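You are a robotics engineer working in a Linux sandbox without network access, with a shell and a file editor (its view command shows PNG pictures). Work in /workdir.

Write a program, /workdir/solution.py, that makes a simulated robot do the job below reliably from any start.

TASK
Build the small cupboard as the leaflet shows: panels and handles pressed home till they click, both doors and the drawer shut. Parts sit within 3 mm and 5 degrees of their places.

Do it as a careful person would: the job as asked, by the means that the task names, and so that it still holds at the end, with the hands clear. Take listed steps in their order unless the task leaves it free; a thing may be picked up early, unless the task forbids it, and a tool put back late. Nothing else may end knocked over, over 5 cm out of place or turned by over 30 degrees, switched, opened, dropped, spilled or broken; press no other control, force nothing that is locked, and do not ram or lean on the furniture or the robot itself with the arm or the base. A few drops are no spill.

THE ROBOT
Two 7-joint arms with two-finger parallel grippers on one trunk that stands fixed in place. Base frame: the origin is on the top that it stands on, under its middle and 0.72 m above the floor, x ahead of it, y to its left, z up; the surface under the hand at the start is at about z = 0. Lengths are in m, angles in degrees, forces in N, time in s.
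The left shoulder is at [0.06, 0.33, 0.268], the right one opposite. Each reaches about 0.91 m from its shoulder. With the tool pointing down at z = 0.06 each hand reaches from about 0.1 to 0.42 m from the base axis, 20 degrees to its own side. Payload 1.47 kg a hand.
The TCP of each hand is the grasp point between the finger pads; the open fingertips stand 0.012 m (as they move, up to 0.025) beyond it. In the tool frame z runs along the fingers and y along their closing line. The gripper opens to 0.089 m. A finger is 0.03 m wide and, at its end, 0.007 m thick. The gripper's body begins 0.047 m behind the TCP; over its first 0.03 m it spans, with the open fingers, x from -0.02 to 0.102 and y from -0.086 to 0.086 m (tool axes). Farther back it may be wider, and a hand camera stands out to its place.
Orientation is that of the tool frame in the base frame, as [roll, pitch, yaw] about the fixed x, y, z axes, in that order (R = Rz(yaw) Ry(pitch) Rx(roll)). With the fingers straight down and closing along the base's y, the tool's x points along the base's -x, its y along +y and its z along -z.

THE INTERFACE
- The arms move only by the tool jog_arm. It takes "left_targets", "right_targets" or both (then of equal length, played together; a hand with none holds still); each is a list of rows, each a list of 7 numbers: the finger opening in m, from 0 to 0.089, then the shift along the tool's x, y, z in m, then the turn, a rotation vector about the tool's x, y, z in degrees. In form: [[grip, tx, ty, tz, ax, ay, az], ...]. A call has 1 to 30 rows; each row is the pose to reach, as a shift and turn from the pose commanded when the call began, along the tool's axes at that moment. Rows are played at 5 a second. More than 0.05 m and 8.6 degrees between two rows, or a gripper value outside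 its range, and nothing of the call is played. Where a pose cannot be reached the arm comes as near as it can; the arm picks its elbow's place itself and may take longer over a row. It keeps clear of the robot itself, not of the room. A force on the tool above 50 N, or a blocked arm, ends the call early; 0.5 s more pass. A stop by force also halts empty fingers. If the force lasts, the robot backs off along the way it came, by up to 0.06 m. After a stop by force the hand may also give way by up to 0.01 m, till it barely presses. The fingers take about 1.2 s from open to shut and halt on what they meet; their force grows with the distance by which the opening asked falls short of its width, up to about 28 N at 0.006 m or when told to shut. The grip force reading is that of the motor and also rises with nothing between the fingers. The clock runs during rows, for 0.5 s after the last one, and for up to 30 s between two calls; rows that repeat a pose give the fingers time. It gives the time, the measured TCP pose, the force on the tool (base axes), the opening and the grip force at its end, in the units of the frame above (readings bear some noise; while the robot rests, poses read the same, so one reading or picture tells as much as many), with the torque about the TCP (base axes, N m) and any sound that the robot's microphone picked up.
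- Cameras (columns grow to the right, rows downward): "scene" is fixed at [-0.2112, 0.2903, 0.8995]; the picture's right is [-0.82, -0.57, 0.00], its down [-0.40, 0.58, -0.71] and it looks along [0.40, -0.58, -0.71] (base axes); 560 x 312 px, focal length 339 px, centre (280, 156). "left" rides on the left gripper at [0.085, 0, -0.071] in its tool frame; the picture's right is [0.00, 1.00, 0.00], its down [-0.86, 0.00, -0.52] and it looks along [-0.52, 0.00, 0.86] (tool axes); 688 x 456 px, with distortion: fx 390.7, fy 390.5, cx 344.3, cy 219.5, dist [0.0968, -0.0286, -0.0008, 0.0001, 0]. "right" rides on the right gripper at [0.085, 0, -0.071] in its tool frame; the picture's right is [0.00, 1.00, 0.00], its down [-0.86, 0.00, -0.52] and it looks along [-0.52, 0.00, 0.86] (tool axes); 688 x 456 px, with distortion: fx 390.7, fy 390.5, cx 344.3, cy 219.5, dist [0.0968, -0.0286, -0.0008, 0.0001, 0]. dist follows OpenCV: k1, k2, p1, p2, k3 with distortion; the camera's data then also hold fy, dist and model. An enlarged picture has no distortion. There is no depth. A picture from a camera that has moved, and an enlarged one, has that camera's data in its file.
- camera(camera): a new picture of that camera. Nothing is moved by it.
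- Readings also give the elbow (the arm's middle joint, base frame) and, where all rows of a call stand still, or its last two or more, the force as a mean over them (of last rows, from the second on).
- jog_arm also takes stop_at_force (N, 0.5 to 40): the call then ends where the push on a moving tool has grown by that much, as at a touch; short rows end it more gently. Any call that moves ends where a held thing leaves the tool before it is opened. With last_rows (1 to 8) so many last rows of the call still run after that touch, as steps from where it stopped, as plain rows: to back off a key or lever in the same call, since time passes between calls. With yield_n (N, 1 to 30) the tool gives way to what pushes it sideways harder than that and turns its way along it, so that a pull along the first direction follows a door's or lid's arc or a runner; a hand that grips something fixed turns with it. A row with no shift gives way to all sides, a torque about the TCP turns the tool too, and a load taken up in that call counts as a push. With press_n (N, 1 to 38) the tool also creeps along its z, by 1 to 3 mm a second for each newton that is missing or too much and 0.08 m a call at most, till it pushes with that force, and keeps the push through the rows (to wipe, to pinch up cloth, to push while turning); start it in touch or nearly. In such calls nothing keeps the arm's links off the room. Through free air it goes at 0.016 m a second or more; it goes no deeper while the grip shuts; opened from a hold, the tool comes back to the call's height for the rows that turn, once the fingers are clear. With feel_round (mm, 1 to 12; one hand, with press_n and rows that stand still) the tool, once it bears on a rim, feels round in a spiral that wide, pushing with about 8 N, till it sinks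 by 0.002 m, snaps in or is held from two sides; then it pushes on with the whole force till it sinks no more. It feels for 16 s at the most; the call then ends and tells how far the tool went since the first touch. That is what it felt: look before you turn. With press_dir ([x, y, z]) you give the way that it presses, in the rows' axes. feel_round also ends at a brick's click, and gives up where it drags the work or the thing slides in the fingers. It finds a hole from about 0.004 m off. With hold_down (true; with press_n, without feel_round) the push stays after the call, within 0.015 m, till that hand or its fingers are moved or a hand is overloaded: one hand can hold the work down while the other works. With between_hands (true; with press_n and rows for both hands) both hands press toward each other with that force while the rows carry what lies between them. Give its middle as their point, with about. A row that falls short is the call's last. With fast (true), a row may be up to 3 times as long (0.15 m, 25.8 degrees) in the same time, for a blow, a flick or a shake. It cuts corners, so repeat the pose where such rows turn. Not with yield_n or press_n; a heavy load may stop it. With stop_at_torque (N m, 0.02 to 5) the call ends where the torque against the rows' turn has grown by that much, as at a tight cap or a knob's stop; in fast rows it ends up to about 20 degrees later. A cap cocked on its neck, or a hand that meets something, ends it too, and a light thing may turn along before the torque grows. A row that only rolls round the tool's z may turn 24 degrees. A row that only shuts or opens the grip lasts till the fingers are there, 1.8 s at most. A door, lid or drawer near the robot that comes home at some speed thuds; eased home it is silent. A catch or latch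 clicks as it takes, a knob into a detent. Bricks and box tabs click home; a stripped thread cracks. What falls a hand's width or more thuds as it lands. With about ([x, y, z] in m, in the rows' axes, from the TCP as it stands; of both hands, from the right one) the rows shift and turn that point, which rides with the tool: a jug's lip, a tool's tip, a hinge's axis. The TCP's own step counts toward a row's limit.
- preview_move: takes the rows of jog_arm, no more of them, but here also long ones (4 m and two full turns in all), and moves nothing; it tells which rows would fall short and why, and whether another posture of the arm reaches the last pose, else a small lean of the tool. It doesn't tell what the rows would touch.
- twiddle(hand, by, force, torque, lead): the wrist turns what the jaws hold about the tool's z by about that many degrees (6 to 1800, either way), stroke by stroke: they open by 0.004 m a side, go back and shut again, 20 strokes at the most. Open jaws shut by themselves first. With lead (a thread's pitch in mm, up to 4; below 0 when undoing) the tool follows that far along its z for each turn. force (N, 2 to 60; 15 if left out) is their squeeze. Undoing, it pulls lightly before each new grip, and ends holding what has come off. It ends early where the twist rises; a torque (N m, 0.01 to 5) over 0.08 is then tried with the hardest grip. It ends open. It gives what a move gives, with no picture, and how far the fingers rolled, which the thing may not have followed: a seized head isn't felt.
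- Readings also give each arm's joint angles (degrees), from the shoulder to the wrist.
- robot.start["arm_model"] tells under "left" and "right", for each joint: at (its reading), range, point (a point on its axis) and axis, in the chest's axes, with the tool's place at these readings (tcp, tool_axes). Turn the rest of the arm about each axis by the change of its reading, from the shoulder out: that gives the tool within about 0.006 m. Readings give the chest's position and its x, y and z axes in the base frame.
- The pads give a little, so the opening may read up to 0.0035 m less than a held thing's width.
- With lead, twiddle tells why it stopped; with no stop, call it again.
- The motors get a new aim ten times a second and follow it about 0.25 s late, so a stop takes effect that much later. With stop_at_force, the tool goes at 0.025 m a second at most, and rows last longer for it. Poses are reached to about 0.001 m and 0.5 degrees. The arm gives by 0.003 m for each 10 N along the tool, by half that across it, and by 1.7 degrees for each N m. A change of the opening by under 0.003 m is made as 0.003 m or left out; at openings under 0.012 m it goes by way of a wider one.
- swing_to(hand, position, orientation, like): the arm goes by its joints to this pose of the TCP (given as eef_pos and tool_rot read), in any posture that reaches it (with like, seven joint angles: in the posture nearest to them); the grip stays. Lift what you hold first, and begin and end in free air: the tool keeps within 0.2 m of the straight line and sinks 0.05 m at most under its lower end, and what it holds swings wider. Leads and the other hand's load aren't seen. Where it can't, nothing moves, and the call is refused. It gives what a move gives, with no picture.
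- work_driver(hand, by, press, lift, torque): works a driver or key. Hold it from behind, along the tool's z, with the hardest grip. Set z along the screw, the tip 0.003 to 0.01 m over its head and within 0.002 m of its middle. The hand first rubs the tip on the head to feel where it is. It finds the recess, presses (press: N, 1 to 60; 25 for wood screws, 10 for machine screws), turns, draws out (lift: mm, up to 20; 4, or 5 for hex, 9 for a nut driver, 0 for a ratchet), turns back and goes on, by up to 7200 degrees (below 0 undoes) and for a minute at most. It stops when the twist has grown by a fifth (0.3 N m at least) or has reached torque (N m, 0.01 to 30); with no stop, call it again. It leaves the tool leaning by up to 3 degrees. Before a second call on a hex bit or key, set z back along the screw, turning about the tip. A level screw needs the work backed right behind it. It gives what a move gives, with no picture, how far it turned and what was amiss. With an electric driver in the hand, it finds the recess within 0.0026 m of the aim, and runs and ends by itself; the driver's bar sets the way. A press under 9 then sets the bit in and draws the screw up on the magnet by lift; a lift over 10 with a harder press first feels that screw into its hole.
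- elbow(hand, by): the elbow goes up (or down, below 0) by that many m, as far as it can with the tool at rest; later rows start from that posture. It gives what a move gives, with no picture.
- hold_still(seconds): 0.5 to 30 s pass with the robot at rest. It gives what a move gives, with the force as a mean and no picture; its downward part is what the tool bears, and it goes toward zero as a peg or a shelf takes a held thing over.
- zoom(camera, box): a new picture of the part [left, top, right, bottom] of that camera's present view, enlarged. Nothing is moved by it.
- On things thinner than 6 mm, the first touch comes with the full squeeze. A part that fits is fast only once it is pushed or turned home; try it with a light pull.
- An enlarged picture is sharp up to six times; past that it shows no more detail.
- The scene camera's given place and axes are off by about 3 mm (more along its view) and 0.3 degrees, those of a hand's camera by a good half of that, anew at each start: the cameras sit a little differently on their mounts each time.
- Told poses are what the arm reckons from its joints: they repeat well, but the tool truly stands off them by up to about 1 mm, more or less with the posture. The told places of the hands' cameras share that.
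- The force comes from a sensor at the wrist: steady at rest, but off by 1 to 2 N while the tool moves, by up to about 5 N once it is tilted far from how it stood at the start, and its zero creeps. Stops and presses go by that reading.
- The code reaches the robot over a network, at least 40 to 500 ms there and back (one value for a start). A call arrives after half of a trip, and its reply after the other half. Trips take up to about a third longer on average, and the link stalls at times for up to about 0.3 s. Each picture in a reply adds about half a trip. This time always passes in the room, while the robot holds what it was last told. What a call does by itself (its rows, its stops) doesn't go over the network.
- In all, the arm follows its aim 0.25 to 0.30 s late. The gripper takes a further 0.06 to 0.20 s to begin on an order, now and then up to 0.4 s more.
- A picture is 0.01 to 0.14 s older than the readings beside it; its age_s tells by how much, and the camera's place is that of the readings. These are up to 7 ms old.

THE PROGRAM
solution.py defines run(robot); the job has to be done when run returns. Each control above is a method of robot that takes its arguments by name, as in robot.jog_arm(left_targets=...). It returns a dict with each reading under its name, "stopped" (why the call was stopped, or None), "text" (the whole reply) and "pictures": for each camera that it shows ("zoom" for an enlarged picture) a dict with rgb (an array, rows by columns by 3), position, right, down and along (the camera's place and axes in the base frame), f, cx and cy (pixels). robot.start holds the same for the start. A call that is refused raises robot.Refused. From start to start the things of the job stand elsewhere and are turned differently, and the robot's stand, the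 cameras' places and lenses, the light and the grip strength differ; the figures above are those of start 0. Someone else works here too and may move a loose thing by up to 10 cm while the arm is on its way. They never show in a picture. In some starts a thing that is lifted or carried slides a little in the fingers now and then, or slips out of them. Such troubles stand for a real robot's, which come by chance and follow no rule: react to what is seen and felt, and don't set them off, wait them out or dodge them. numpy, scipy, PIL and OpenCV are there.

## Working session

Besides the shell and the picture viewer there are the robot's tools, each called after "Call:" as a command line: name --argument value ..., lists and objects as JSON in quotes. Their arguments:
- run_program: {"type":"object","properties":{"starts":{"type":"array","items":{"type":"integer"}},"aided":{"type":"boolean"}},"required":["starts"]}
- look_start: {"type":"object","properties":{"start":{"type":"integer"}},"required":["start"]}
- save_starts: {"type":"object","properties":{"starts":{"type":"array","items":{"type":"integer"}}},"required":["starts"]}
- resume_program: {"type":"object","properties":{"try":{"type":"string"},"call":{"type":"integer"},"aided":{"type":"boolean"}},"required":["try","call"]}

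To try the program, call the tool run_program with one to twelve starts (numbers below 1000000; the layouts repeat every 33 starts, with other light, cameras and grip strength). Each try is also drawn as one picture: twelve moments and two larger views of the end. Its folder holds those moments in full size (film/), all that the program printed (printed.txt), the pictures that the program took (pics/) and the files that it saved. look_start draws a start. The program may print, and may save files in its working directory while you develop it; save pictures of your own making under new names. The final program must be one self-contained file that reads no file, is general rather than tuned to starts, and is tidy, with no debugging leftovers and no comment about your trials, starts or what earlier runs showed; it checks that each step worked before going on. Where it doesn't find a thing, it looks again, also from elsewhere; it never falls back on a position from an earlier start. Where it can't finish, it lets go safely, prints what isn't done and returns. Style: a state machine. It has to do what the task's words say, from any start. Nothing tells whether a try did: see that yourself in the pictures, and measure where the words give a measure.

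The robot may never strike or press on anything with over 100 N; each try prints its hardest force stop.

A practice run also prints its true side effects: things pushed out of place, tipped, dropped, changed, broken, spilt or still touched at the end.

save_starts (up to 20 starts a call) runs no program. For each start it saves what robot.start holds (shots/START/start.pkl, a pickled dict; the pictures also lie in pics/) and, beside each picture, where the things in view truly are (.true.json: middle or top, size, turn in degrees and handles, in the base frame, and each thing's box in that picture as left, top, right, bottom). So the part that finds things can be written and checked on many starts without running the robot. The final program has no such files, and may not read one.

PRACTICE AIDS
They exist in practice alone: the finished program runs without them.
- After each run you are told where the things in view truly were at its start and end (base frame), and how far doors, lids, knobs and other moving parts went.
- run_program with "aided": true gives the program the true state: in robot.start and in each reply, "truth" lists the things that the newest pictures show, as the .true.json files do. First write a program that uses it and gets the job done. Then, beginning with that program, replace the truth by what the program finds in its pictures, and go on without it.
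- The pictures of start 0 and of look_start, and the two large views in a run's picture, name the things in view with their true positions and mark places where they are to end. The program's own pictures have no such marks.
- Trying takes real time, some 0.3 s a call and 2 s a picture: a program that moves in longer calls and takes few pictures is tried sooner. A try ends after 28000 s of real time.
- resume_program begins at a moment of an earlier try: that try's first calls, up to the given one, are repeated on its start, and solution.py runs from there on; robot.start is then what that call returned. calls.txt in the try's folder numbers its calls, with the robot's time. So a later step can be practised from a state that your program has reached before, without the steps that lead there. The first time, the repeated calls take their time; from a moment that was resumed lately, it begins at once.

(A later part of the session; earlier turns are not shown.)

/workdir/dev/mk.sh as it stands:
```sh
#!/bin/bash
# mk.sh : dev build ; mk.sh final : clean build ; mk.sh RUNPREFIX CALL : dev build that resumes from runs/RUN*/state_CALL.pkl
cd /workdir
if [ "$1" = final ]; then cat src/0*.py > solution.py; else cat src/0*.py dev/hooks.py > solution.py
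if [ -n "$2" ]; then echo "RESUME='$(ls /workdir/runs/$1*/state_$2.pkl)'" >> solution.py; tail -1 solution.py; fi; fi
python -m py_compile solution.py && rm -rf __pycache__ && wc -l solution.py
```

```bash
cd /workdir && cat src/02_shapes.py src/05_vision.py
```

```text
# ---------------------------------------------------------------- shapes (given in mm)

COLOURS = ("teal", "yellow", "pink", "grey", "paper", "dark")


@dataclass
class Piece:
    """A box or flat rectangular hole between two corners, or a round rod between two ends."""
    form: str
    colour: str
    ends: np.ndarray
    radius: float

    def moved(self, T):
        """The piece in another frame, whose axes have to be parallel to its own."""
        ends = apply(T, self.ends)
        return replace(self, ends=ends if self.form == "rod" else np.sort(ends, 0))

    def solid(self):
        """Middle, three axes, three half sizes, a rounding and the colour's number, as one row."""
        a, b = self.ends
        if self.form == "rod":
            form = np.r_[axes_along(b - a).ravel(), max(np.linalg.norm(b - a) / 2 - self.radius, 0), 0, 0, self.radius]
        else:
            form = np.r_[np.eye(3).ravel(), (b - a) / 2, 0]
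        return np.r_[(a + b) / 2, form, COLOURS.index(self.colour)]

    def spokes(self, count):
        """Directions all around a rod."""
        _, u, v = axes_along(self.ends[1] - self.ends[0])
        angles = np.arange(count)[:, None] * 2 * np.pi / count
        return np.cos(angles) * u + np.sin(angles) * v

    def corners(self):
        """Points whose hull is about the piece."""
        if self.form == "rod":
            return (self.ends[:, None] + self.radius * self.spokes(12)).reshape(-1, 3)
        return corners_of(self.ends)

    def skin(self, pitch):
        """Points all over the faces, each with its normal and the area that it stands for."""
        a, b = self.ends
        if self.form == "rod":
            points = between(a, b, pitch)
            for point, spoke in product(points, self.spokes(6)):
                yield point + self.radius * spoke, spoke, self.radius * np.linalg.norm(b - a) / len(points)
            return
        lines = [between(p, q, pitch) for p, q in zip(a, b)]
        cell = (b - a) / [len(line) for line in lines]
        for k, side in product(range(3), (0, 1)) if self.form == "box" else [(2, 1)]:
            for point in product(*lines[:k], [self.ends[side, k]], *lines[k + 1:]):
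                yield point, np.eye(3)[k] * (2 * side - 1), cell[k - 1] * cell[k - 2]

    def edges(self, pitch):
        """Points along the edges, each with its tangent, the normals of the faces that meet there, its
        rounding and its form."""
        if self.form == "rod":
            axis = unit(self.ends[1] - self.ends[0])
            for end, side in zip(self.ends, (-1, 1)):
                for point in between(*self.ends, pitch):
                    yield point, axis * side, UP, UP, self.radius, "rod"
                for spoke in self.spokes(int(2 * np.pi * self.radius / pitch)):
                    yield end + self.radius * spoke, np.cross(axis, spoke), axis * side, spoke, 0.0, "box"
        elif self.form == "hole":
            ring = corners_of(self.ends)[[6, 2, 0, 4]]
            for a, b in zip(ring, np.roll(ring, -1, 0)):
                for point in between(a, b, pitch * 0.6):
                    yield point, unit(a - b), UP, UP, 0.0, "hole"
        else:
            inner, axes = self.ends + [[self.radius], [-self.radius]], np.eye(3)
            for k, i, j in product(range(3), (0, 1), (0, 1)):
                u, v = (k + 1) % 3, (k + 2) % 3
                a, b = inner.copy()
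                a[u] = b[u] = inner[i, u]
                a[v] = b[v] = inner[j, v]
                for point in between(a, b, pitch):
                    yield point, axes[k], axes[u] * (2 * i - 1), axes[v] * (2 * j - 1), self.radius, "box"


def between(a, b, pitch):
    """The middles of the equal stretches from a to b."""
    return np.linspace(a, b, 2 * max(1, round(np.linalg.norm(b - a) / pitch)) + 1)[1::2]


def axes_along(direction):
    return np.linalg.svd([direction])[2]


def box(x, y, z, colour="teal", bevel=0.8):
    """A box by its three ranges; a single number stands for a range around zero."""
    ranges = [sorted(r) if np.ndim(r) else (-r, r) for r in (x, y, z)]
    return Piece("box", colour, np.array(ranges, float).T * MM, bevel * MM)


def rod(a, b, radius, colour="teal"):
    return Piece("rod", colour, np.array([a, b], float) * MM, radius * MM)


def hole(x, y, z, half_x, half_y, colour="dark"):
    return Piece("hole", colour, np.array([[x - half_x, y - half_y, z], [x + half_x, y + half_y, z]]) * MM, 0.0)


def corners_of(bounds):
    return np.array([[bounds[i, 0], bounds[j, 1], bounds[k, 2]] for i, j, k in product((0, 1), repeat=3)])


def solids_of(*pieces):
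    return np.array([p.solid() for p in pieces if p.form != "hole"])


class Shape:
    """A rigid set of pieces, with points on their edges and faces for matching it to pictures."""

    def __init__(self, *pieces, pitch=4.0):
        self.pieces = pieces
        self.solids = solids_of(*pieces)
        rows = [(*edge, p.colour) for p in pieces for edge in p.edges(pitch * MM)]
        (self.point, self.tangent, self.face_a, self.face_b,
         self.radius, self.form, self.colour) = map(np.array, zip(*rows))
        skin = [np.array(column) for column in zip(*[(*s, p.colour) for p in pieces for s in p.skin(2 * pitch * MM)])]
        outside = distances(skin[0] + 0.2 * MM * skin[1], self.solids).min(1) > 0
        self.skin, self.normal, self.area, self.skin_colour = (column[outside] for column in skin)
        self.extent = np.vstack([p.corners() for p in pieces])
        self.bounds = np.array([self.extent.min(0), self.extent.max(0)])
        self.corners = corners_of(self.bounds)
        self.middle = self.bounds.mean(0)


# ---------------------------------------------------------------- distances between solids

def moved(solids, T):
    """The solids carried by a frame, or by each frame of an array."""
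    T = np.reshape(T, (-1, 1, 4, 4))
    R = np.swapaxes(T[..., :3, :3], -1, -2)
    result = np.zeros((len(T), 1, 1)) + solids
    result[..., :3] = (solids[:, None, :3] @ R)[..., 0, :] + T[..., :3, 3]
    result[..., 3:12] = (solids[:, 3:12].reshape(-1, 3, 3) @ R).reshape(len(T), -1, 9)
    return result.reshape(-1, 17)


def grown(solids, margin):
    return solids + np.reshape(margin, (-1, 1)) * np.eye(17)[15]


def lowest(solids):
    return np.min(solids[:, 2] - np.sum(np.abs(solids[:, 5:12:3]) * solids[:, 12:15], 1) - solids[:, 15])


def distances(points, solids):
    """How far each point is from each solid."""
    local = np.einsum("sij,psj->psi", solids[:, 3:12].reshape(-1, 3, 3), points[:, None] - solids[:, :3])
    return np.linalg.norm(np.maximum(np.abs(local) - solids[:, 12:15], 0), axis=2) - solids[:, 15]


def clearance(a, b, enough=0.04):
    """The smallest gap between two sets of solids, below zero where they overlap."""
    reach_a, reach_b = (np.linalg.norm(s[:, 12:15], axis=1) + s[:, 15] for s in (a, b))
    i, j = np.nonzero(np.linalg.norm(a[:, None, :3] - b[:, :3], axis=2) < reach_a[:, None] + reach_b + enough)
    if not len(i):
        return enough
    a, b = a[i], b[j]
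    A, B = a[:, 3:12].reshape(-1, 3, 3), b[:, 3:12].reshape(-1, 3, 3)

    def closest(s, axes, p):
        local = np.einsum("kij,kj->ki", axes, p - s[:, :3])
        return s[:, :3] + np.einsum("kij,ki->kj", axes, np.clip(local, -s[:, 12:15], s[:, 12:15]))

    on_b = closest(b, B, closest(a, A, closest(b, B, a[:, :3])))
    crossed = np.cross(A[:, :, None], B[:, None]).reshape(-1, 9, 3)
    ways = unit(np.concatenate([A, B, crossed, (on_b - closest(a, A, on_b))[:, None]], 1) + 1e-9)
    gaps = np.abs(ways @ (b - a)[:, :3, None])
    for s, axes in ((a, A), (b, B)):
        gaps -= np.abs(ways @ np.swapaxes(axes, 1, 2)) @ s[:, 12:15, None] + s[:, 15, None, None]
    return min(enough, gaps.max(1).min())


# ---------------------------------------------------------------- pictures and edge fitting

CONTRASTS = np.array([[0.1, 0.1, 0.1], [-0.5, 0.5, 0], [0, -0.5, 0.5]]).T


class View:
    """An enlarged picture with its camera. `blind` marks where the robot itself is in the way."""

    def __init__(self, picture, lens, fingers, others):
        self.rgb = np.asarray(picture["rgb"])
        self.told = frame(picture["position"], np.array([picture[k] for k in ("right", "down", "along")]).T)
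        self.focal = picture["f"]
        self.centre = np.array([picture["cx"], picture["cy"]]) - 0.5
        self.size = np.array(self.rgb.shape[1::-1])
        self.lens = lens
        if lens.balance is None:
            black = self.rgb[self.cover(fingers[:4], -1.5 * MM)]
            black = black[black.sum(1) <= np.median(black.sum(1))].mean(0) + 1
            lens.balance = black.mean() / black
        self.image = cv2.GaussianBlur(np.float32(self.rgb * lens.balance), (0, 0), 0.8)
        plain = cv2.medianBlur(np.uint8(np.hypot(*tints(self.image)) < 0.09), 5)
        plain = cv2.dilate(plain, np.ones((9, 9))) > 0
        self.blind = (self.cover(fingers, 2 * MM) & plain) | self.cover(others, 10 * MM)

    @property
    def pose(self):
        return self.told @ twist(self.lens.mount)

    def project(self, points, pose=None):
        local = apply(inverse(self.pose if pose is None else pose), points)
        return self.centre + self.focal * local[..., :2] / np.maximum(local[..., 2:], 1e-3)

    def on_plane(self, pixels, height):
        """Where the rays through these pixels meet a level plane."""
        pose = self.pose
        rays = np.insert((np.asarray(pixels, float) - self.centre) / self.focal, 2, 1, axis=-1) @ pose[:3, :3].T
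        return pose[:3, 3] + rays * (height - pose[2, 3]) / np.minimum(rays[..., 2:], -1e-3)

    def shows(self, points, margin=4):
        """Which points lie within the picture and clear of the robot."""
        pixels = self.project(points)
        inside = np.all((pixels >= margin) & (pixels <= self.size - 1 - margin), axis=-1)
        x, y = np.moveaxis(np.clip(pixels, 0, self.size - 1).astype(int), -1, 0)
        return inside & ~self.blind[y, x]

    def sample(self, image, pixels):
        x, y = np.moveaxis(np.asarray(pixels, np.float32), -1, 0)
        return cv2.remap(image, x, y, cv2.INTER_LINEAR, borderMode=cv2.BORDER_REPLICATE)

    def cover(self, solids, grow=0.0):
        """The pixels that these solids cover."""
        mask = np.zeros(self.rgb.shape[:2], np.uint8)
        pose, signs = self.pose, corners_of(np.array([[-1] * 3, [1] * 3]))
        for solid in solids:
            corners = solid[:3] + signs * (solid[12:15] + solid[15] + grow) @ solid[3:12].reshape(3, 3)
            if np.all((corners - pose[:3, 3]) @ pose[:3, 2] > 5 * MM):
                cv2.fillConvexPoly(mask, cv2.convexHull(np.int32(self.project(corners, pose))), 1)
        return mask > 0

    def grain(self, point):
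        """The size of a pixel at the distance of a point."""
        return np.linalg.norm(point - self.told[:3, 3]) / self.focal


def tints(image):
    """How much greener than red, and how much bluer than green, the pixels are."""
    r, g, b = np.moveaxis(image, -1, 0)
    return (g - r) / (g + r + 8), (b - g) / (b + g + 8)


def likeness(colour, image):
    """From -1 for pixels that are clearly not of a colour to 1 for those that clearly are."""
    green, blue = tints(image)
    if colour == "yellow":
        margin = np.minimum(np.minimum(1.6 * green - blue - 0.09, -0.19 - blue), 0.01 - green)
    elif colour == "pink":
        margin = np.minimum(-0.08 - green, blue)
    elif colour == "grey":
        margin = 0.07 - np.hypot(1.5 * green + 0.02, blue + 0.02)
    elif colour == "paper":
        return -likeness("wood", image)
    elif colour == "wood":
        margin = np.minimum(np.minimum(-0.015 - green, -0.06 - blue), blue + 0.28)
    else:
        margin = green - 0.025
    return np.clip(margin / 0.025, -1, 1)


def hidden(points, eye, solids, shrink=0.7 * MM, colours=None):
    """Which points lie in or behind these solids, or behind those of their own colour."""
    axes, half = solids[:, 3:12].reshape(-1, 3, 3), solids[:, 12:15] + 0.7 * solids[:, 15:16] - shrink
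    start = np.tensordot(points, axes, (1, 2)) - np.einsum("sij,sj->si", axes, solids[:, :3])
    way = np.tensordot(eye - points, axes, (1, 2)) + 1e-12
    middle, span = -start / way, np.abs(half / way)
    near, far = (middle - span).max(2), (middle + span).min(2)
    alike = True if colours is None else colours[:, None] == np.take(COLOURS, solids[:, 16].astype(int))
    return np.any((near < far) & (far > 0) & (near < 1) & alike, axis=1)


def outline(shape, pose, eye, others):
    """The edge points that show from `eye`: their indices, places and outward directions."""
    local_eye = apply(inverse(pose), eye)
    sight = unit(local_eye - shape.point)
    outward = unit(np.cross(shape.tangent, sight))
    facing_a, facing_b = np.sum(shape.face_a * sight, 1), np.sum(shape.face_b * sight, 1)
    is_box = shape.form == "box"
    outward[is_box & (np.sum(outward * (shape.face_a + shape.face_b), 1) < 0)] *= -1
    shows = np.where(is_box, facing_a * facing_b < 0, (shape.form == "rod") | (facing_a > 0.2))
    k = np.flatnonzero(shows & (np.abs(np.sum(shape.tangent * sight, 1)) < 0.97))
    place = shape.point + outward * shape.radius[:, None]
    beside = place + outward * 1.2 * MM
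    inner = hidden((beside + sight)[k], (beside - sight)[k], shape.solids, 0, shape.colour[k])
    k = k[(shape.form[k] == "hole") | ~inner]
    k = k[~hidden(place[k], local_eye, shape.solids) & ~hidden(apply(pose, beside[k]), eye, others)]
    return k, place[k], outward[k]


def find_edges(view, shape, pose, reach, others):
    """Searches across the expected outline, `reach` to either side, for the true one.

    Gives the outline's points, the pixels found for them, the outline's normals in the picture
    (scaled to metres) and the number of points that were looked for.
    """
    eye = view.pose[:3, 3]
    index, place, outward = outline(shape, pose, eye, others)
    world = apply(pose, place)
    keep = view.shows(world)
    index, place, outward, world = index[keep], place[keep], outward[keep], world[keep]
    if len(index) < 3:
        return place[:0], np.zeros((0, 2)), np.zeros((0, 2)), 0
    pixels = view.project(world)
    along = unit(view.project(apply(pose, place + shape.tangent[index] * 0.1 * MM)) - pixels)
    across = view.project(apply(pose, place + outward * 0.1 * MM)) - pixels
    across = unit(across - along * np.sum(across * along, 1, keepdims=True))
    scale = ((world - eye) @ view.pose[:3, 2]) / view.focal
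    half = int(np.ceil(reach / np.median(scale))) + 5
    steps = np.arange(-half, half + 1.0)
    line = pixels[:, None] + across[:, None] * steps[:, None]
    profile = np.mean([view.sample(view.image, line + along[:, None] * t) for t in (-3, -1.5, 0, 1.5, 3)], 0)
    light = uniform_filter1d(profile.mean(2), 9, 1)[:, 1:-1] + 8
    change = np.linalg.norm((profile[:, 2:] - profile[:, :-2]) @ CONTRASTS, axis=2)
    ours = np.zeros(profile.shape[:2], bool)
    for colour in set(shape.colour[index]):
< truncated lines 320-326 >
...fter = (change[rows, best + k] for k in (-1, 0, 1))
    offset = steps[best + 1] + 0.5 * (before - after) / np.minimum(before - 2 * peak + after, -1e-6)
    good = score[rows, best] > 0.02
    found = pixels + across * offset[:, None]
    return place[good], found[good], (across * scale[:, None])[good], len(index)


ON_TABLE = (1, 1, 0, 0, 0, 1)
FREE = (1, 1, 1, 1, 1, 1)
FINE = (4, 2, 1, 0.6)
WIDER = (12, 7, *FINE)
GOOD = 0.88
STRIDE = np.repeat([20 * MM, np.radians(10)], 3)


def fit(shape, pose, views, others, freedom=ON_TABLE, axes=None, reaches=FINE, start=None, calibrate=False):
    """Moves a shape until its outline lies on the edges in the pictures.

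    `freedom` tells how far it may plausibly shift from the pose along and turn about `axes` (level ones
    through its middle, if none are given), 1 standing for 20 mm or 10 degrees. With `calibrate` the
    camera's mount is fitted as well. Gives the pose and the share of the outline that was found.
    """
    axes = frame(apply(pose, shape.middle)) if axes is None else axes
    spread = STRIDE * freedom
    loose = np.flatnonzero(spread)
    mount = views[0].lens.mount
    mount_spread = np.repeat([1.5 * MM, np.radians(0.2)], 3)
    away = inverse(axes) @ (pose if start is None else start) @ inverse(pose) @ axes
    x = np.r_[np.r_[away[:3, 3], rotation_vector(away)][loose] / spread[loose], mount / mount_spread if calibrate else []]

    def placed(x):
        v = np.zeros(6)
        v[loose] = x[:len(loose)] * spread[loose]
        return axes @ twist(v) @ inverse(axes) @ pose

    def misses(x):
        T = placed(x)
        cameras = [v.told @ twist(x[-6:] * mount_spread) if calibrate else v.pose for v in views]
        return np.concatenate([np.sum((v.project(apply(T, place), camera) - found) * normal, 1)
                               for v, camera, (place, found, normal, _) in zip(views, cameras, edges)])

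    def costs(x):
        m = misses(x) / tolerance
        return np.r_[np.sign(m) * np.sqrt(np.log1p(m * m)), 3 * x * min(1, 0.3 * MM / tolerance)]

    for reach in reaches:
        edges = [find_edges(v, shape, placed(x), reach * MM, others) for v in views]
        if sum(len(e[0]) for e in edges) < 8:
            return pose, 0.0
        tolerance = max(0.4 * reach, 0.25) * MM
        x = x + least_squares(lambda change: costs(x + change), 0 * x, method="lm", max_nfev=25 * len(x),
                              xtol=1e-4, ftol=1e-5).x
        if calibrate:
            mount[:] = x[-6:] * mount_spread
    distance = np.linalg.norm(axes[:3, 3] - views[0].told[:3, 3])
    return placed(x), np.sum(np.abs(misses(x)) < max(reaches[-1] * MM, distance / 350)) / sum(e[3] for e in edges)


def agreement(shape, pose, views, others, plain=1.0):
    """How well the pictures show the shape's colours and dark holes where they should be, from -1 to 1.
    It is scaled by `plain` where only one of several colours would show."""
    seen = {}
    world, solids = apply(pose, shape.skin), np.vstack([moved(shape.solids, pose), others])
    for view in views:
        sight = unit(view.pose[:3, 3] - world)
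        k = np.flatnonzero(view.shows(world) & (np.sum(sight @ pose[:3, :3] * shape.normal, 1) > 0.25))
        k = k[~hidden((world + sight * 0.5 * MM)[k], view.pose[:3, 3], solids, 0)]
        for colour in set(shape.skin_colour[k]):
            pixels = view.project(world[k[shape.skin_colour[k] == colour]])[None]
            if colour == "dark":
                around = cv2.medianBlur(view.rgb[..., 1], 2 * int(9 * MM / view.grain(world[0])) + 3)
                ratio = view.sample(view.rgb[..., 1], pixels) / (view.sample(around, pixels) + 1.0)
                values = np.clip(8 * (0.75 - ratio), -1, 1)
            else:
                values = likeness(colour, view.sample(view.image, pixels))
            seen.setdefault(colour, []).extend(values[0])
    shares = [(np.mean(values), min(len(values), 12)) for values in seen.values()]
    scale = plain if len(seen) == 1 < len(set(shape.skin_colour)) else 1.0
    return scale * np.average([s for s, _ in shares], weights=[n for _, n in shares]) if seen else 0.0


class Overlap:
    """Tells for many poses at once how much of its colours a shape covers in the pictures. Other colours
    count against it, and what the known solids account for counts little."""

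    def __init__(self, shape, views, known):
        area = np.cumsum(shape.area * (shape.skin_colour != "dark"))
        k = np.searchsorted(area, np.arange(400) * 0.618034 % 1 * area[-1], "right")
        self.points, self.normals = np.float32(shape.skin[k].T), np.float32(shape.normal[k].T)
        colours, self.layer = np.unique(shape.skin_colour[k], return_inverse=True)
        self.views, self.maps = views, []
        for view in views:
            alike = np.array([likeness(colour, view.image) for colour in colours])
            for layer, colour in zip(alike, colours):
                theirs = known[np.isin(known[:, 16], [COLOURS.index(colour), COLOURS.index("paper")])]
                layer[view.cover(theirs, 1.5 * MM) & (layer > 0)] *= 0.2
            alike = np.where(alike > 0, alike, np.minimum(alike.max(0), 0)) * ~view.blind
            self.maps.append(np.array([np.pad(cv2.blur(layer, (5, 5)), 1) for layer in alike]))

    @staticmethod
    def pixels(view, x, y, depth):
        return tuple(np.clip(view.centre[k] + 1.5 + view.focal * p / depth, 0, view.size[k] + 1).astype(int)
                     for k, p in ((1, y), (0, x)))

    def at(self, points):
        """How much the pictures speak for any of the colours at these points."""
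        local = [apply(inverse(view.pose), points).T for view in self.views]
        return sum(maps.max(0)[self.pixels(view, x, y, np.maximum(z, 0.01))]
                   for view, maps, (x, y, z) in zip(self.views, self.maps, local))

    def __call__(self, poses):
        total = 0
        for view, maps in zip(self.views, self.maps):
            local = np.float32(inverse(view.pose) @ poses)[:, :3]
            points = local[..., :3] @ self.points + local[..., 3:]
            depth = np.maximum(points[:, 2], 0.01)
            facing = np.maximum(-np.sum(local[..., :3] @ self.normals * points, 1), 0) / depth
            total += np.mean(facing * maps[(self.layer, *self.pixels(view, points[:, 0], points[:, 1], depth))], 1)
        return total


def posed(shape, middles, rotations):
    """The poses that put a shape's middle at these points, turned in these ways."""
    poses = np.tile(np.eye(4), (len(rotations), 1, 1))
    poses[:, :3, :3], poses[:, :3, 3] = rotations, middles - rotations @ shape.middle
    return poses


def hunt(shape, poses, overlap, freedom, axes=None, keep=3):
    """Shakes poses about, ever more gently, and gives the few that end up with the best overlap."""
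    random, R = np.random.default_rng(0), np.eye(3) if axes is None else axes[:3, :3]
    poses = np.array(poses)
    scores = overlap(poses)
    for scale in np.geomspace(1, 0.05, 14):
        best = np.argsort(-scores)[:max(keep, min(int(0.7 * len(poses)), 200))]
        poses = poses[best]
        tries = np.repeat(poses, max(6, 120 // len(poses)), 0)
        steps = scale * STRIDE * freedom * random.normal(size=(len(tries), 6)) * (random.random((len(tries), 6)) < 0.6)
        spins = Rotation.from_rotvec(steps[:, 3:] @ R.T)
        middles = tries[:, :3] @ np.r_[shape.middle, 1]
        pivots = middles if axes is None else axes[:3, 3]
        middles = pivots + spins.apply(middles - pivots) + steps[:, :3] @ R.T
        tries = posed(shape, middles, spins.as_matrix() @ tries[:, :3, :3]).reshape(len(poses), -1, 4, 4)
        tries = np.concatenate([poses[:, None], tries], 1)
        results = overlap(tries.reshape(-1, 4, 4)).reshape(len(poses), -1)
        poses, scores = tries[np.arange(len(poses)), results.argmax(1)], results.max(1)
    return list(poses[np.argsort(-scores)[:keep]])


def by_merit(pair):
    return pair[0]


def judged(shape, pose, views, others, *arguments):
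    """A fitted pose and its merit, which is 1 where the outline and the colours match all over. Of two
    poses that look alike, the upright one is the likelier."""
    pose, share = fit(shape, pose, views, others, *arguments)
    return (2 * share + agreement(shape, pose, views, others)) / 3 + 0.04 * min(pose[2, 2], 0), pose


def locate(shape, guess, views, others, freedom=ON_TABLE, axes=None):
    """The merit and the pose of the best match of a shape that should be near the guess."""
    best = judged(shape, guess, views, others, freedom, axes)
    if best[0] < GOOD:
        rough = hunt(shape, [guess] * 8, Overlap(shape, views, others), freedom, axes)
        for reaches, start in product((WIDER, FINE), (rough[0], guess, rough[-1])):
            merit, pose = judged(shape, guess, views, others, freedom, axes, reaches, start)
            best = (merit, pose) if merit > best[0] + 0.02 else best
            if best[0] > GOOD:
                break
    return best


def seek(shape, near, radius, views, others, upright=False):
    """The merit and the pose of the best match of a shape around a point, however it lies or leans."""
    random, best, known = np.random.default_rng(0), (0.0, None), grown(others, 3 * MM)
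    turns = turn("z", np.arange(4) * 90)[:, :3, :3] if upright else Rotation.create_group("O").as_matrix()
    freedom = np.array(ON_TABLE if upright else FREE) * [*[min(1, np.ptp(shape.bounds) / 0.1)] * 3, 2, 2, 2]
    for _ in range(4):
        overlap = Overlap(shape, views, known)
        points = near + random.normal(size=(60000, 3)) * radius / 2
        points[:, 2] = shape.middle[2] if upright else 0.25 * random.random(len(points)) ** 3
        points = points[np.argsort(-overlap.at(points) - 0.3 * len(views) * random.random(len(points)))[:400]]
        spins = turn("z", random.uniform(0, 90, 2000))[:, :3, :3] @ random.choice(turns, 2000)
        rough = hunt(shape, posed(shape, np.tile(points, (5, 1)), spins), overlap, freedom)[0]
        twins = posed(shape, apply(rough, shape.middle), rough[:3, :3] @ turns)
        for start in hunt(shape, twins, overlap, 0.4 * freedom, keep=8):
            if apply(start, shape.corners)[:, 2].min() > -0.03:
                found = judged(shape, start, views, others, freedom, None, WIDER if upright else WIDER[1:])
                best = max(best, found, key=by_merit)
        if best[0] > 0.75:
            break
        known = np.vstack([known, grown(moved(shape.solids, rough), 0.02)])
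    return best


def pinpoint(shape, guess, radius, views, others, upright):
    """The better of the matches at a guess and around it. What stays upright has hardly turned far."""
    there = locate(shape, guess, views, others, ON_TABLE if upright else FREE)
    elsewhere = seek(shape, apply(guess, shape.middle), radius, views, others, upright)
    return elsewhere if elsewhere[0] > there[0] + 0.1 * upright else there


def lying(kind, near, views, others):
    """The merit and the pose of the best match of a part that lies on the table near a point."""
    overlap, starts = Overlap(kind.shape, views, others), []
    freedom = np.array(ON_TABLE) * [0.5, 0.5, 0, 0, 0, 1.5]
    for rest, sector in product(kind.rests(0.03), range(0, 360, 60)):
        starts += hunt(kind.shape, [kind.laid(rest, near, sector + yaw) for yaw in (0, 20, 40)], overlap, freedom, keep=1)
    likeliest = np.argsort(-overlap(np.array(starts)))[:20]
    return max((judged(kind.shape, starts[k], views, others) for k in likeliest), key=by_merit)


def ground(low, high, cell):
    """A grid of points on the table."""
    x, y = np.meshgrid(*[np.arange(a, b + cell / 2, cell) for a, b in zip(low, high)])
    return np.dstack([x, y, 0 * x])


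def evidence(views, colour, points, known=()):
    """How far the pictures speak for a colour at a grid of points, leaving out what the known solids cover."""
    total = weight = np.zeros(points.shape[:2], np.float32)
    for view in views:
        usable = np.pad(~(view.blind | view.cover(known, 2 * MM))[1:-1, 1:-1], 1).astype(np.float32)
        pixels = view.project(points)
        counts = view.sample(usable, pixels)
        total, weight = total + counts * view.sample(likeness(colour, view.image), pixels), weight + counts
    return total / np.maximum(weight, 1)


def search(shape, rest, views, region, known=(), count=3):
    """The places within a convex region of the table where the colours in the pictures best match the
    shape as seen from above, each with its score."""
    solids = moved(shape.solids, rest)
    extent = apply(rest, shape.extent)
    middle, height = (extent.min(0) + extent.max(0)) / 2 * [1, 1, 0], extent[:, 2].max()
    radius = np.linalg.norm((extent - middle)[:, :2], axis=1).max()
    cell = np.clip(radius / 20, 2.5 * MM, 8 * MM)
    half = np.ones(2) * (int(radius / cell) + 5) * cell
    patch, table = ground(-half, half, cell), ground(region.min(0) - radius, region.max(0) + radius, cell)
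    top, colours = np.zeros(patch.shape[:2]), np.full(patch.shape[:2], "", object)
    names = np.array([p.colour for p in shape.pieces if p.form != "hole"], object)
    for z in np.linspace(0, height, 25)[1:] - 0.5 * MM:
        apart = distances((patch + middle + z * UP).reshape(-1, 3), solids).reshape(*top.shape, -1)
        inside = apart.min(2) < max(0.5 * MM, height / 100)
        top[inside], colours[inside] = np.ceil(z / height * 6) * height / 6, names[apart.argmin(2)][inside]
    seen = cache(lambda colour, z: evidence(views, colour, table + z * UP, known))
    layers, main = [], names[0]
    for colour in set(colours[top > 0]):
        share = (colours == colour) / (np.sum(colours == colour) + 30)
        layers += [(seen(colour, z), share * (top == z)) for z in set(top[colours == colour])]
    away = cv2.distanceTransform(np.uint8(top == 0), cv2.DIST_L2, 3)
    ring = (away > 1) & (away < 4)
    layers.append((-np.minimum(seen(main, 0.0), seen(main, np.median(top[top > 0]))), ring / ring.sum()))
    weight = sum(kernel.sum() for _, kernel in layers)
    yaws = np.arange(0, 360, 10 if radius < 0.06 else 5)
    scores = np.zeros((len(yaws), *table.shape[:2]), np.float32)
    for (k, yaw), (image, kernel) in product(enumerate(yaws), layers):
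        spin = cv2.getRotationMatrix2D((len(patch) // 2,) * 2, -float(yaw), 1)
        scores[k] += cv2.filter2D(image, -1, cv2.warpAffine(np.float32(kernel / weight), spin, kernel.shape),
                                  borderType=cv2.BORDER_CONSTANT)
    scores[:, np.max(np.insert(table[..., :2], 2, 1, axis=2) @ ConvexHull(region).equations.T, 2) > 0] = -1
    result = []
    for _ in range(count):
        k, i, j = np.unravel_index(np.argmax(scores), scores.shape)
        result.append((scores[k, i, j], flat(*table[i, j, :2], yaws[k]) @ frame(-middle) @ rest))
        near = np.linalg.norm(table - table[i, j], axis=2) < 0.6 * radius
        scores[np.abs(wrap(yaws - yaws[k]))[:, None, None] * near < 45 * near] = -1
    return result
```

```bash
cd /workdir && while pgrep -f dev/dry.py >/dev/null; do sleep 5; done; sleep 2; cat /tmp/c.txt; cat dev/hooks.py
```

```text
 0 R R L R R R R R R R R R R>R R F4(55,19) z0.40 t97| left 0  cpu 28
 2 L L L L L L10 R10 L L R R10 R L>R R>L F4(55,-19) z0.65 t97| left 0  cpu 49
 4 L L L L L L10 R R L R10 L10 L L>L Lcup(8,20)>R F3(55,19) z0.43 t97| left 0  cpu 30
 6 R R R R R R R R10 R R R R R>R R F4(55,19) z0.47 t97| left 0  cpu 21
 8 L L L L L L R R R R R8 R R>R R F4(55,19) z0.47 t97| left 0  cpu 24 
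      LINKS in fetch>take>settle>slide>trace door handle 
      LINKS in fetch>take>feel door handle 
      LINKS in fetch>take>grip door handle 
      LINKS in fetch>take>slide>trace door handle
10 L Lcup(26,45)>L L L L R R R10 R R R R R>R R F4(55,19) z0.33 t97| left 0  cpu 44
12 L L L L L R18 ? ? R R R R R>R R F4(55,19) z0.47 t97| left 0  cpu 24
14 L L L L L L10 R L R R R10 R R10>R R F3(55,-19) z0.49 t97| left 0  cpu 26
16 Lcup(56,20)>L Lcup(36,45)>R R R R R R R R R R R R>R R F4(55,-19) z0.65 t97| left 0  cpu 41
18 L L Lcup(36,0)>R L R R R10 R10 R R R R R>R Rcup(26,45)>R F4(55,-19) z0.43 t97| left 0  cpu 34
20 L L R R R R10 R R R R R R R>R Rcup(8,45)>R F4(55,-19) z0.43 t97| left 0  cpu 26
22 L L L L L R ? R L R R10 R L>R Rcup(51,0)>R F2(45,-19) z0.56 t97| left 0  cpu 26 
      NODOORPOKE
24 L L L L L L10>L R L L L R8 R R>R R F4(55,-19) z0.60 t97| left 0  cpu 45
26 L L L L L L R L R R R18 R R10>R R F1(55,-49) z0.54 t97| left 0  cpu 26
28 R R R R R R R10 L R R R10 R R>R R F4(55,19) z0.34 t97| left 0  cpu 23
30 L L L L R ? ? R R10 L18 L10 L L>L Lcup(51,0)>R10 F3(55,19) z0.44 t97| left 0  cpu 26
32 L L L L L L R L L R8 L L L>L R F4(55,-19) z0.40 t97| left 0  cpu 25
 1 R L L R R R R R10 R R R R R>R R F4(55,-19) z0.33 t97| left 0  cpu 28
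 3 R10cup(56,90)>R R R R10 R10 R10 R10 R R L R R R>R Rcup(103,0)>R F4(55,-19) z0.38 t97| left 0  cpu 43
 5 L L L L L L20>L10 L L R R R8 R R>R R F4(45,19) z0.42 t97| left 0  cpu 41
 7 L L L L L R R L L R L L R>L R F4(55,19) z0.88 t135| left 0  cpu 34
 9 L Lcup(56,0)>L L R R R R R10 R L L R R>R R F4(55,-19) z0.35 t97| left 0  cpu 31
11 R R R R R R10 R10 R R R R R R>R R F4(55,19) z0.44 t97| left 0  cpu 22
13 L L L L L L10 L20>L L L R L L R10>L Lcup(51,0)>R10 F1(35,-48) z0.50 t97| left 0  cpu 47
15 R R R R R R10 R R R R R R R>R R F4(55,-19) z0.44 t97| left 0  cpu 22
17 L L R R R R R10 L L L R R R>R R F4(55,-19) z0.42 t97| left 0  cpu 30
19 L L Lcup(26,0)>L L R10 R R10 R10 R R R R R>R Rcup(112,0)>R F4(55,-19) z0.65 t97| left 0  cpu 34 
      NODOORPOKE in  door handle
21 R R L L L R ? R R R R10 R L10>R R F4(55,19) z0.68 t97| left 0  cpu 28
23 L R R R R R R R R R R R R>R Rcup(26,0)>R F4(55,-19) z0.42 t97| left 0  cpu 24 
      NODOORPOKE
25 L L L L L R R R L L10 L L L>L R F2(45,19) z0.46 t97| left 0  cpu 25
27 L R R R R R R R R R R R R>R R F4(55,19) z0.37 t97| left 0  cpu 23
29 L Lcup(56,0)>R R R R R R R R R R8 R R>R R F4(55,-19) z0.43 t97| left 0  cpu 30 
      CAL2 in measure tall back
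31 L L L L L L ? L L R10 L L L>L L F4(55,-19) z0.37 t97| left 0  cpu 25


# ======== dev hooks
import pickle, time, sys, traceback
np.set_printoptions(precision=1,suppress=True,linewidth=200)
LOG=[]; CLOCK=[0]; TRUTH=[None]; VERB=[1]
def show(T): return '%.1f %.1f %.1f y%.1f t%.1f'%(*(T[:3,3]*1000),yaw_of(T),tilt_of(T))
def d6(T): return '%s %s'%(T[:3,3]*1000,np.degrees(rotation_vector(T)))
class Spy:
    def __init__(s,r): s.r=r; s.start=r.start; s.Refused=r.Refused; s.n=0; s.last={}
    def __getattr__(s,name):
        def f(**k):
            try: x=getattr(s.r,name)(**k)
            except s.r.Refused as e: print('   REFUSED',name,str(e)[:100],np.int32(k.get('like',0)),np.int32(s.last.get(k.get('hand','left')+'_joint angles',0)),[f.name for f in traceback.extract_stack()][-9:-4]); raise
            s.n+=1; CLOCK[0]=x.get('clock',CLOCK[0]); CLOCK[1:]=[s.n]
            if 'left_joint angles' in x: s.last=x
            if x.get('truth'): TRUTH[0]=x['truth']
            return x
        return f
_call=Arm._call
def call(s,control,**k):
    n=len(s.heard)
    try: _call(s,control,**k)
    finally:
        st=[f.name for f in traceback.extract_stack()]; who=[n for n in st if n in('press','lower','fit_clip','slide_drawer','press_home','shut','put_down','sound','drag')]
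        new=len(s.heard)>n
        if who and ('press' in who or who[-1] in('fit_clip','slide_drawer') or 'feel' in st or 'nudge' in st) or s.stopped or new:
            print('   #%d %s %s z%.1f F%s w%.1f %s %s'%(CLOCK[1],s.side[0],who[-1] if who else st[-4],s.pose[2,3]*1000,s.force,s.width*1000,(s.stopped or '').replace('stopped in row','row').replace(' (%s hand)'%s.side,'').split('changed by as')[0].replace('the force on the tool ','F')[:70],s.heard[n:] or ''),*(['T',s.torque*100,s.pose[:2,3]*1000] if 'nudge' in st else []))
Arm._call=call
_view=World.view
def view(s,arm,points=None):
    v=_view(s,arm,points); v.n=len(LOG); who=[f.name for f in traceback.extract_stack()][-4:-1]
    LOG.append(dict(n=v.n,call=CLOCK[1],who=who,side=arm.side,pose=arm.pose,width=arm.width,png=cv2.imencode('.png',v.rgb)[1],told=v.told,f=v.focal,centre=v.centre,blind=cv2.imencode('.png',np.uint8(v.blind))[1],lens=(arm.lens.mount.copy(),arm.lens.balance),truth=TRUTH[0],
        load=arm.load and (arm.load.thing.kind.name,arm.load.seat),things=[(t.kind.name,t.pose) for t in s.standing()],members=[('plinth',np.eye(4))]+[(d.kind.name,d.seat) for d in s.done],fits=[]))
    return v
World.view=view
_fit=fit
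def fit(shape,pose,views,*a,**k):
    T,q=_fit(shape,pose,views,*a,**k); who=traceback.extract_stack()[-2].name
    if who=='calibrate': print('  v%d %s %s q%.2f'%(views[-1].n,who,d6(inverse(pose)@T),q),views[0].lens.mount*1000)
    return T,q
def kind_name(shape): return next((k.name for k in globals().values() if isinstance(k,Kind) and k.shape is shape),'insert' if len(set(shape.colour))>1 and 'grey' in shape.colour else 'cupboard')
_locate=locate
def locate(shape,pose,views,*a,**k):
    q,T=_locate(shape,pose,views,*a,**k); who=traceback.extract_stack()[-2].name
    for v in views: LOG[v.n]['fits'].append((T,q,pose,kind_name(shape)))
    if who!='observe': print('  v%d %s %s %s q%.2f'%(views[-1].n,who,kind_name(shape),d6(inverse(pose)@T),q))
    return q,T
_seek=seek
def seek(shape,near,radius,views,*a,**k):
    q,T=_seek(shape,near,radius,views,*a,**k)
    if T is not None:
        for v in views: LOG[v.n]['fits'].append((T,q,T,kind_name(shape)))
    print('  v%d seek %s %s q%.2f'%(views[-1].n,kind_name(shape),T is not None and show(T),q)); return q,T
_lying=lying
def lying(kind,near,views,*a):
    q,T=_lying(kind,near,views,*a)
    for v in views: LOG[v.n]['fits'].append((T,q,T,kind.name))
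    print('  v%d lying %s %s q%.2f'%(views[-1].n,kind.name,show(T),q)); return q,T
def against_truth(s,thing,T):
    key={'cupboard':'plinth','left door':'pink','right door':'pink'}.get(thing.kind.name,thing.kind.name)
    c=apply(T,[0,0,0] if thing is s.cupboard else thing.kind.shape.middle); tt=min([t for t in TRUTH[0] or [] if key in t['name']],key=lambda t:np.linalg.norm(c-t['centre']),default=None)
    return '' if tt is None else 'err %s %.1f'%((T[:3,:3].T@(c-tt['centre']))[:2]*1000,(yaw_of(T)-tt['yaw']+45)%90-45)+(' tilt %.0f/%.0f'%(tilt_of(T),tt['tilt']) if tt['tilt']>3 else '')
_observe=Sight.observe
def observe(s,thing,arm,*a):
    old=thing.pose; r=_observe(s,thing,arm,*a); T,q,*_=LOG[-1]['fits'][-1]
    print('  v%d %s observe %s %s q%.2f %s %s'%(len(LOG)-1,arm.side[0],thing.kind.name,d6(inverse(old)@T),q,against_truth(s,thing,T),'' if r else 'NOT SEEN')); return r
Sight.observe=observe
_confirm=Sight.confirm
def confirm(s,thing,*a):
    r=_confirm(s,thing,*a); print('  confirm',thing.kind.name,r,show(thing.pose),thing.pocket is not None,against_truth(s,thing,thing.pose)); return r
Sight.confirm=confirm
_cand=Sight.candidates
def candidates(s,kinds,views,*a,**k):
    r=_cand(s,kinds,views,*a,**k); print('  v%d cand'%views[-1].n,' | '.join('%.2f %s %.0f,%.0f,%.0f'%(m,t.kind.name[:6],*t.pose[:2,3]*1000,yaw_of(t.pose))+('t%.0f'%tilt_of(t.pose) if tilt_of(t.pose)>1 else '') for m,t in r[:5])); return r
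Sight.candidates=candidates
_plan=Planner.plan
def plan(s,thing,step):
    m=_plan(s,thing,step)
    if m is None: print('#%d t%.0f NOPLAN here %d'%(CLOCK[1],CLOCK[0],len(s.holds(thing,thing.pose)))); return
    print('#%d t%.0f PLAN %s %s g%d cost %.1f final %s q %s -> %s'%(CLOCK[1],CLOCK[0],m.thing.kind.name,m.arm.side,[g is m.grasp for g in m.thing.kind.grasps].index(True),m.cost,m.final,np.int32(m.taking),np.int32(m.putting)),*(['THEN g%d'%[g is m.then.grasp for g in m.thing.kind.grasps].index(True)] if m.then else [])); return m
Planner.plan=plan
_height=Arm.height
_sound=Hands.sound
def sound(s,arm,ledge):
    old=arm.load.seat; _sound(s,arm,ledge); print('      sounded %.1f applied %.1f'%(SOUND[0]*1000,gap(old,arm.load.seat)[0]*1000))
Hands.sound=sound
SOUND=[0]
_feel=Arm.feel
def feel(s,*a,**k):
    r=_feel(s,*a,**k); f=sys._getframe(1)
    if f.f_code.co_name=='lower': print('      h%.1f (%.1f %.1f)'%(s.height(f.f_locals['goal'])*1000,f.f_locals['x'],f.f_locals['y']))
    if f.f_code.co_name=='sound': SOUND[0]=s.height(f.f_locals['ledge'])
    return r
Arm.feel=feel
_run=run
def run(robot):
    t=time.time(); c=time.process_time(); real=sys.stdout; sys.stdout=open('out.txt','w',buffering=1)
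    try: _run(Spy(robot))
    except Exception: traceback.print_exc(file=sys.stdout)
    finally:
        pickle.dump(LOG,open('log.pkl','wb')); print('END calls',CLOCK[1],'clock %.0f real %.0f cpu %.0f views %d'%(CLOCK[0],time.time()-t,time.process_time()-c,len(LOG)))
        sys.stdout=real; L=open('out.txt').read().splitlines(); print('in',sum(' is in.' in l for l in L),'troubles',sum('Trouble' in l for l in L),L[-2][:90],L[-1][4:])
# ---- checkpoints for resume_program
import io, os
def _ids():
    g={'K'+k.name:k for k in globals().values() if isinstance(k,Kind)}
    g.update({'P%d'%i:p for i,(k,p) in enumerate(POCKETS)}); return g
def save_state(b):
    ids={id(v):k for k,v in _ids().items()}
    class P(pickle.Pickler):
        def persistent_id(s,o):
            if isinstance(o,Spy): return 'robot'
            if isinstance(o,Kind): return 'Kplinth' if o.name=='cupboard' else 'K'+o.name
            if isinstance(o,Step): return 'step'
            if isinstance(o,Counter): return 'counter'
            return ids.get(id(o))
        def reducer_override(s,o):
            if type(o).__name__ in('Thing','Arm','Lens','Load','Grasp','Move'): return dict,(),None,None,iter([('_cls',type(o).__name__),*o.__dict__.items()])
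            return NotImplemented
    d={k:v for k,v in b.__dict__.items() if k not in('move','parked','done','meeting','failures','part')}; d['_arm']=b.move and b.move.arm.side; d['_n']=len(b.steps); d['_parked']=[b.parked[a] for a in b.arms]
    P(open('state_%d.pkl'%CLOCK[1],'wb')).dump(d)
def load_state(b,robot,path):
    ids=_ids(); ids['robot']=robot; ids['step']=None; ids['counter']=Counter()
    class U(pickle.Unpickler):
        def persistent_load(s,k): return ids[k]
    memo={}
    def conv(o):
        if id(o) in memo: return memo[id(o)]
        if isinstance(o,dict) and '_cls' in o:
            r=memo[id(o)]=object.__new__(globals()[o['_cls']]); r.__dict__.update({k:conv(v) for k,v in o.items() if k!='_cls'}); return r
        if isinstance(o,(list,tuple)): return type(o)(conv(x) for x in o)
        return o
    raw=U(open(path,'rb')).load(); d={k:conv(v) for k,v in raw.items()}
    n=d.pop('_n'); d.pop('_parked'); side=d.pop('_arm',None); k=len(b.steps)-n; d['done'],d['steps']=b.steps[:k],b.steps[k:]; d['troubles']=Counter(); d['surveyed']=True
    fresh=b.arms; parked=[b.parked[a] for a in fresh]; b.__dict__.update(d); b.parked=dict(zip(b.arms,parked))
    for a,f in zip(b.arms,fresh): a.__dict__={**f.__dict__,**a.__dict__,'heard':''}
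    b.move=Move(None,getattr(b,side or 'left'),None,None,None,None,0)
    if b.done: b.cupboard.kind=assembly(b.done)
_choose=Builder.choose
def choose(s):
    if s.surveyed and not any(a.load for a in s.arms): save_state(s)
    return _choose(s)
Builder.choose=choose
RESUME=None
_init=Builder.__init__
def init(s,robot):
    if not RESUME: return _init(s,robot)
    now=robot.start; robot.start=pickle.load(open('/workdir/shots/0/start.pkl','rb')); _init(s,robot); robot.start=now
    load_state(s,robot,RESUME); robot.n=int(RESUME.split('_')[-1][:-4]); CLOCK[1:]=[robot.n]
Builder.__init__=init
_check=Builder.check
def check(s):
    name=s.done[-1].kind.name; r=_check(s); T=TRUTH[0] or []
    p=[t for t in T if 'plinth' in t['name']]
    if p:
        P=flat(*p[0]['centre'][:2],p[0]['yaw']); print('   truth: cup',(s.cupboard.pose-P)[:2,3]*1000,'%.1f'%wrap(yaw_of(s.cupboard.pose)-yaw_of(P)),'|',' | '.join('%s %s y%d t%d'%(t['name'].replace('small ','').replace('cupboard ','')[:9],apply(inverse(P),t['centre'])*1000,wrap(t['yaw']-p[0]['yaw']),t['tilt']) for t in T if np.linalg.norm(np.subtract(t['centre'],p[0]['centre'])[:2])<.11 and (name.replace('left ','').replace('right ','') in t['name'] or 'pink' in t['name'] and abs(wrap(t['yaw']-p[0]['yaw']))>1)))
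    if len(s.done)>=STOP.get(START(),STOP.get(0,99)): return None
    return r
Builder.check=check
# ---- injected faults: FAULTS[start or 0][number of done steps] = ('drop', share) | ('slide', x, z, angle) | ('cup', x, y, yaw)
FAULTS={}; STOP={}
def START(): return int(os.getcwd().split('start')[-1]) if 'start' in os.getcwd() else FAULTS.get('start',0)
def fault(s,kind):
    F=FAULTS.get(START(),FAULTS.get(0,{})); f=F.get(len(s.done))
    if f and f[0]==kind: print('FAULT',f); return F.pop(len(s.done))[1:]
_take=Hands.take
def take(s,m):
    if m.final and (f:=fault(s,'slide')):
        off=mm(f[0],0,-f[1])@turn('y',f[2]); real=m.grasp; m.grasp=replace(real,tool=real.tool@off); _take(s,m); m.grasp=real; m.arm.load.seat=off@m.arm.load.seat
    else: _take(s,m)
Hands.take=take
_bring=Builder.bring
def bring(s):
    arm=s.move.arm
    if f:=fault(s,'drop'):
        goal=arm.holding(s.seat(s.step.way[0])); t=arm.load.thing; P=frame(arm.aim[:3,3]+f[0]*(goal-arm.aim)[:3,3],arm.aim[:3,:3])@turn('z',f[2] if len(f)>2 else 0); P[2,3]+=f[1]-lowest(moved(arm.hand(),P))
        s.travel(arm,P); arm.load=None; arm.grip(.05); arm.grip(0); t.lost=True; raise Trouble('dropped on purpose')
    if f:=fault(s,'cup'): s.cupboard.pose=s.cupboard.pose@flat(f[0]*MM,f[1]*MM,f[2])
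    return _bring(s)
Builder.bring=bring
```

```bash
cd /workdir && dev/mk.sh
```

```text
2602 solution.py
```

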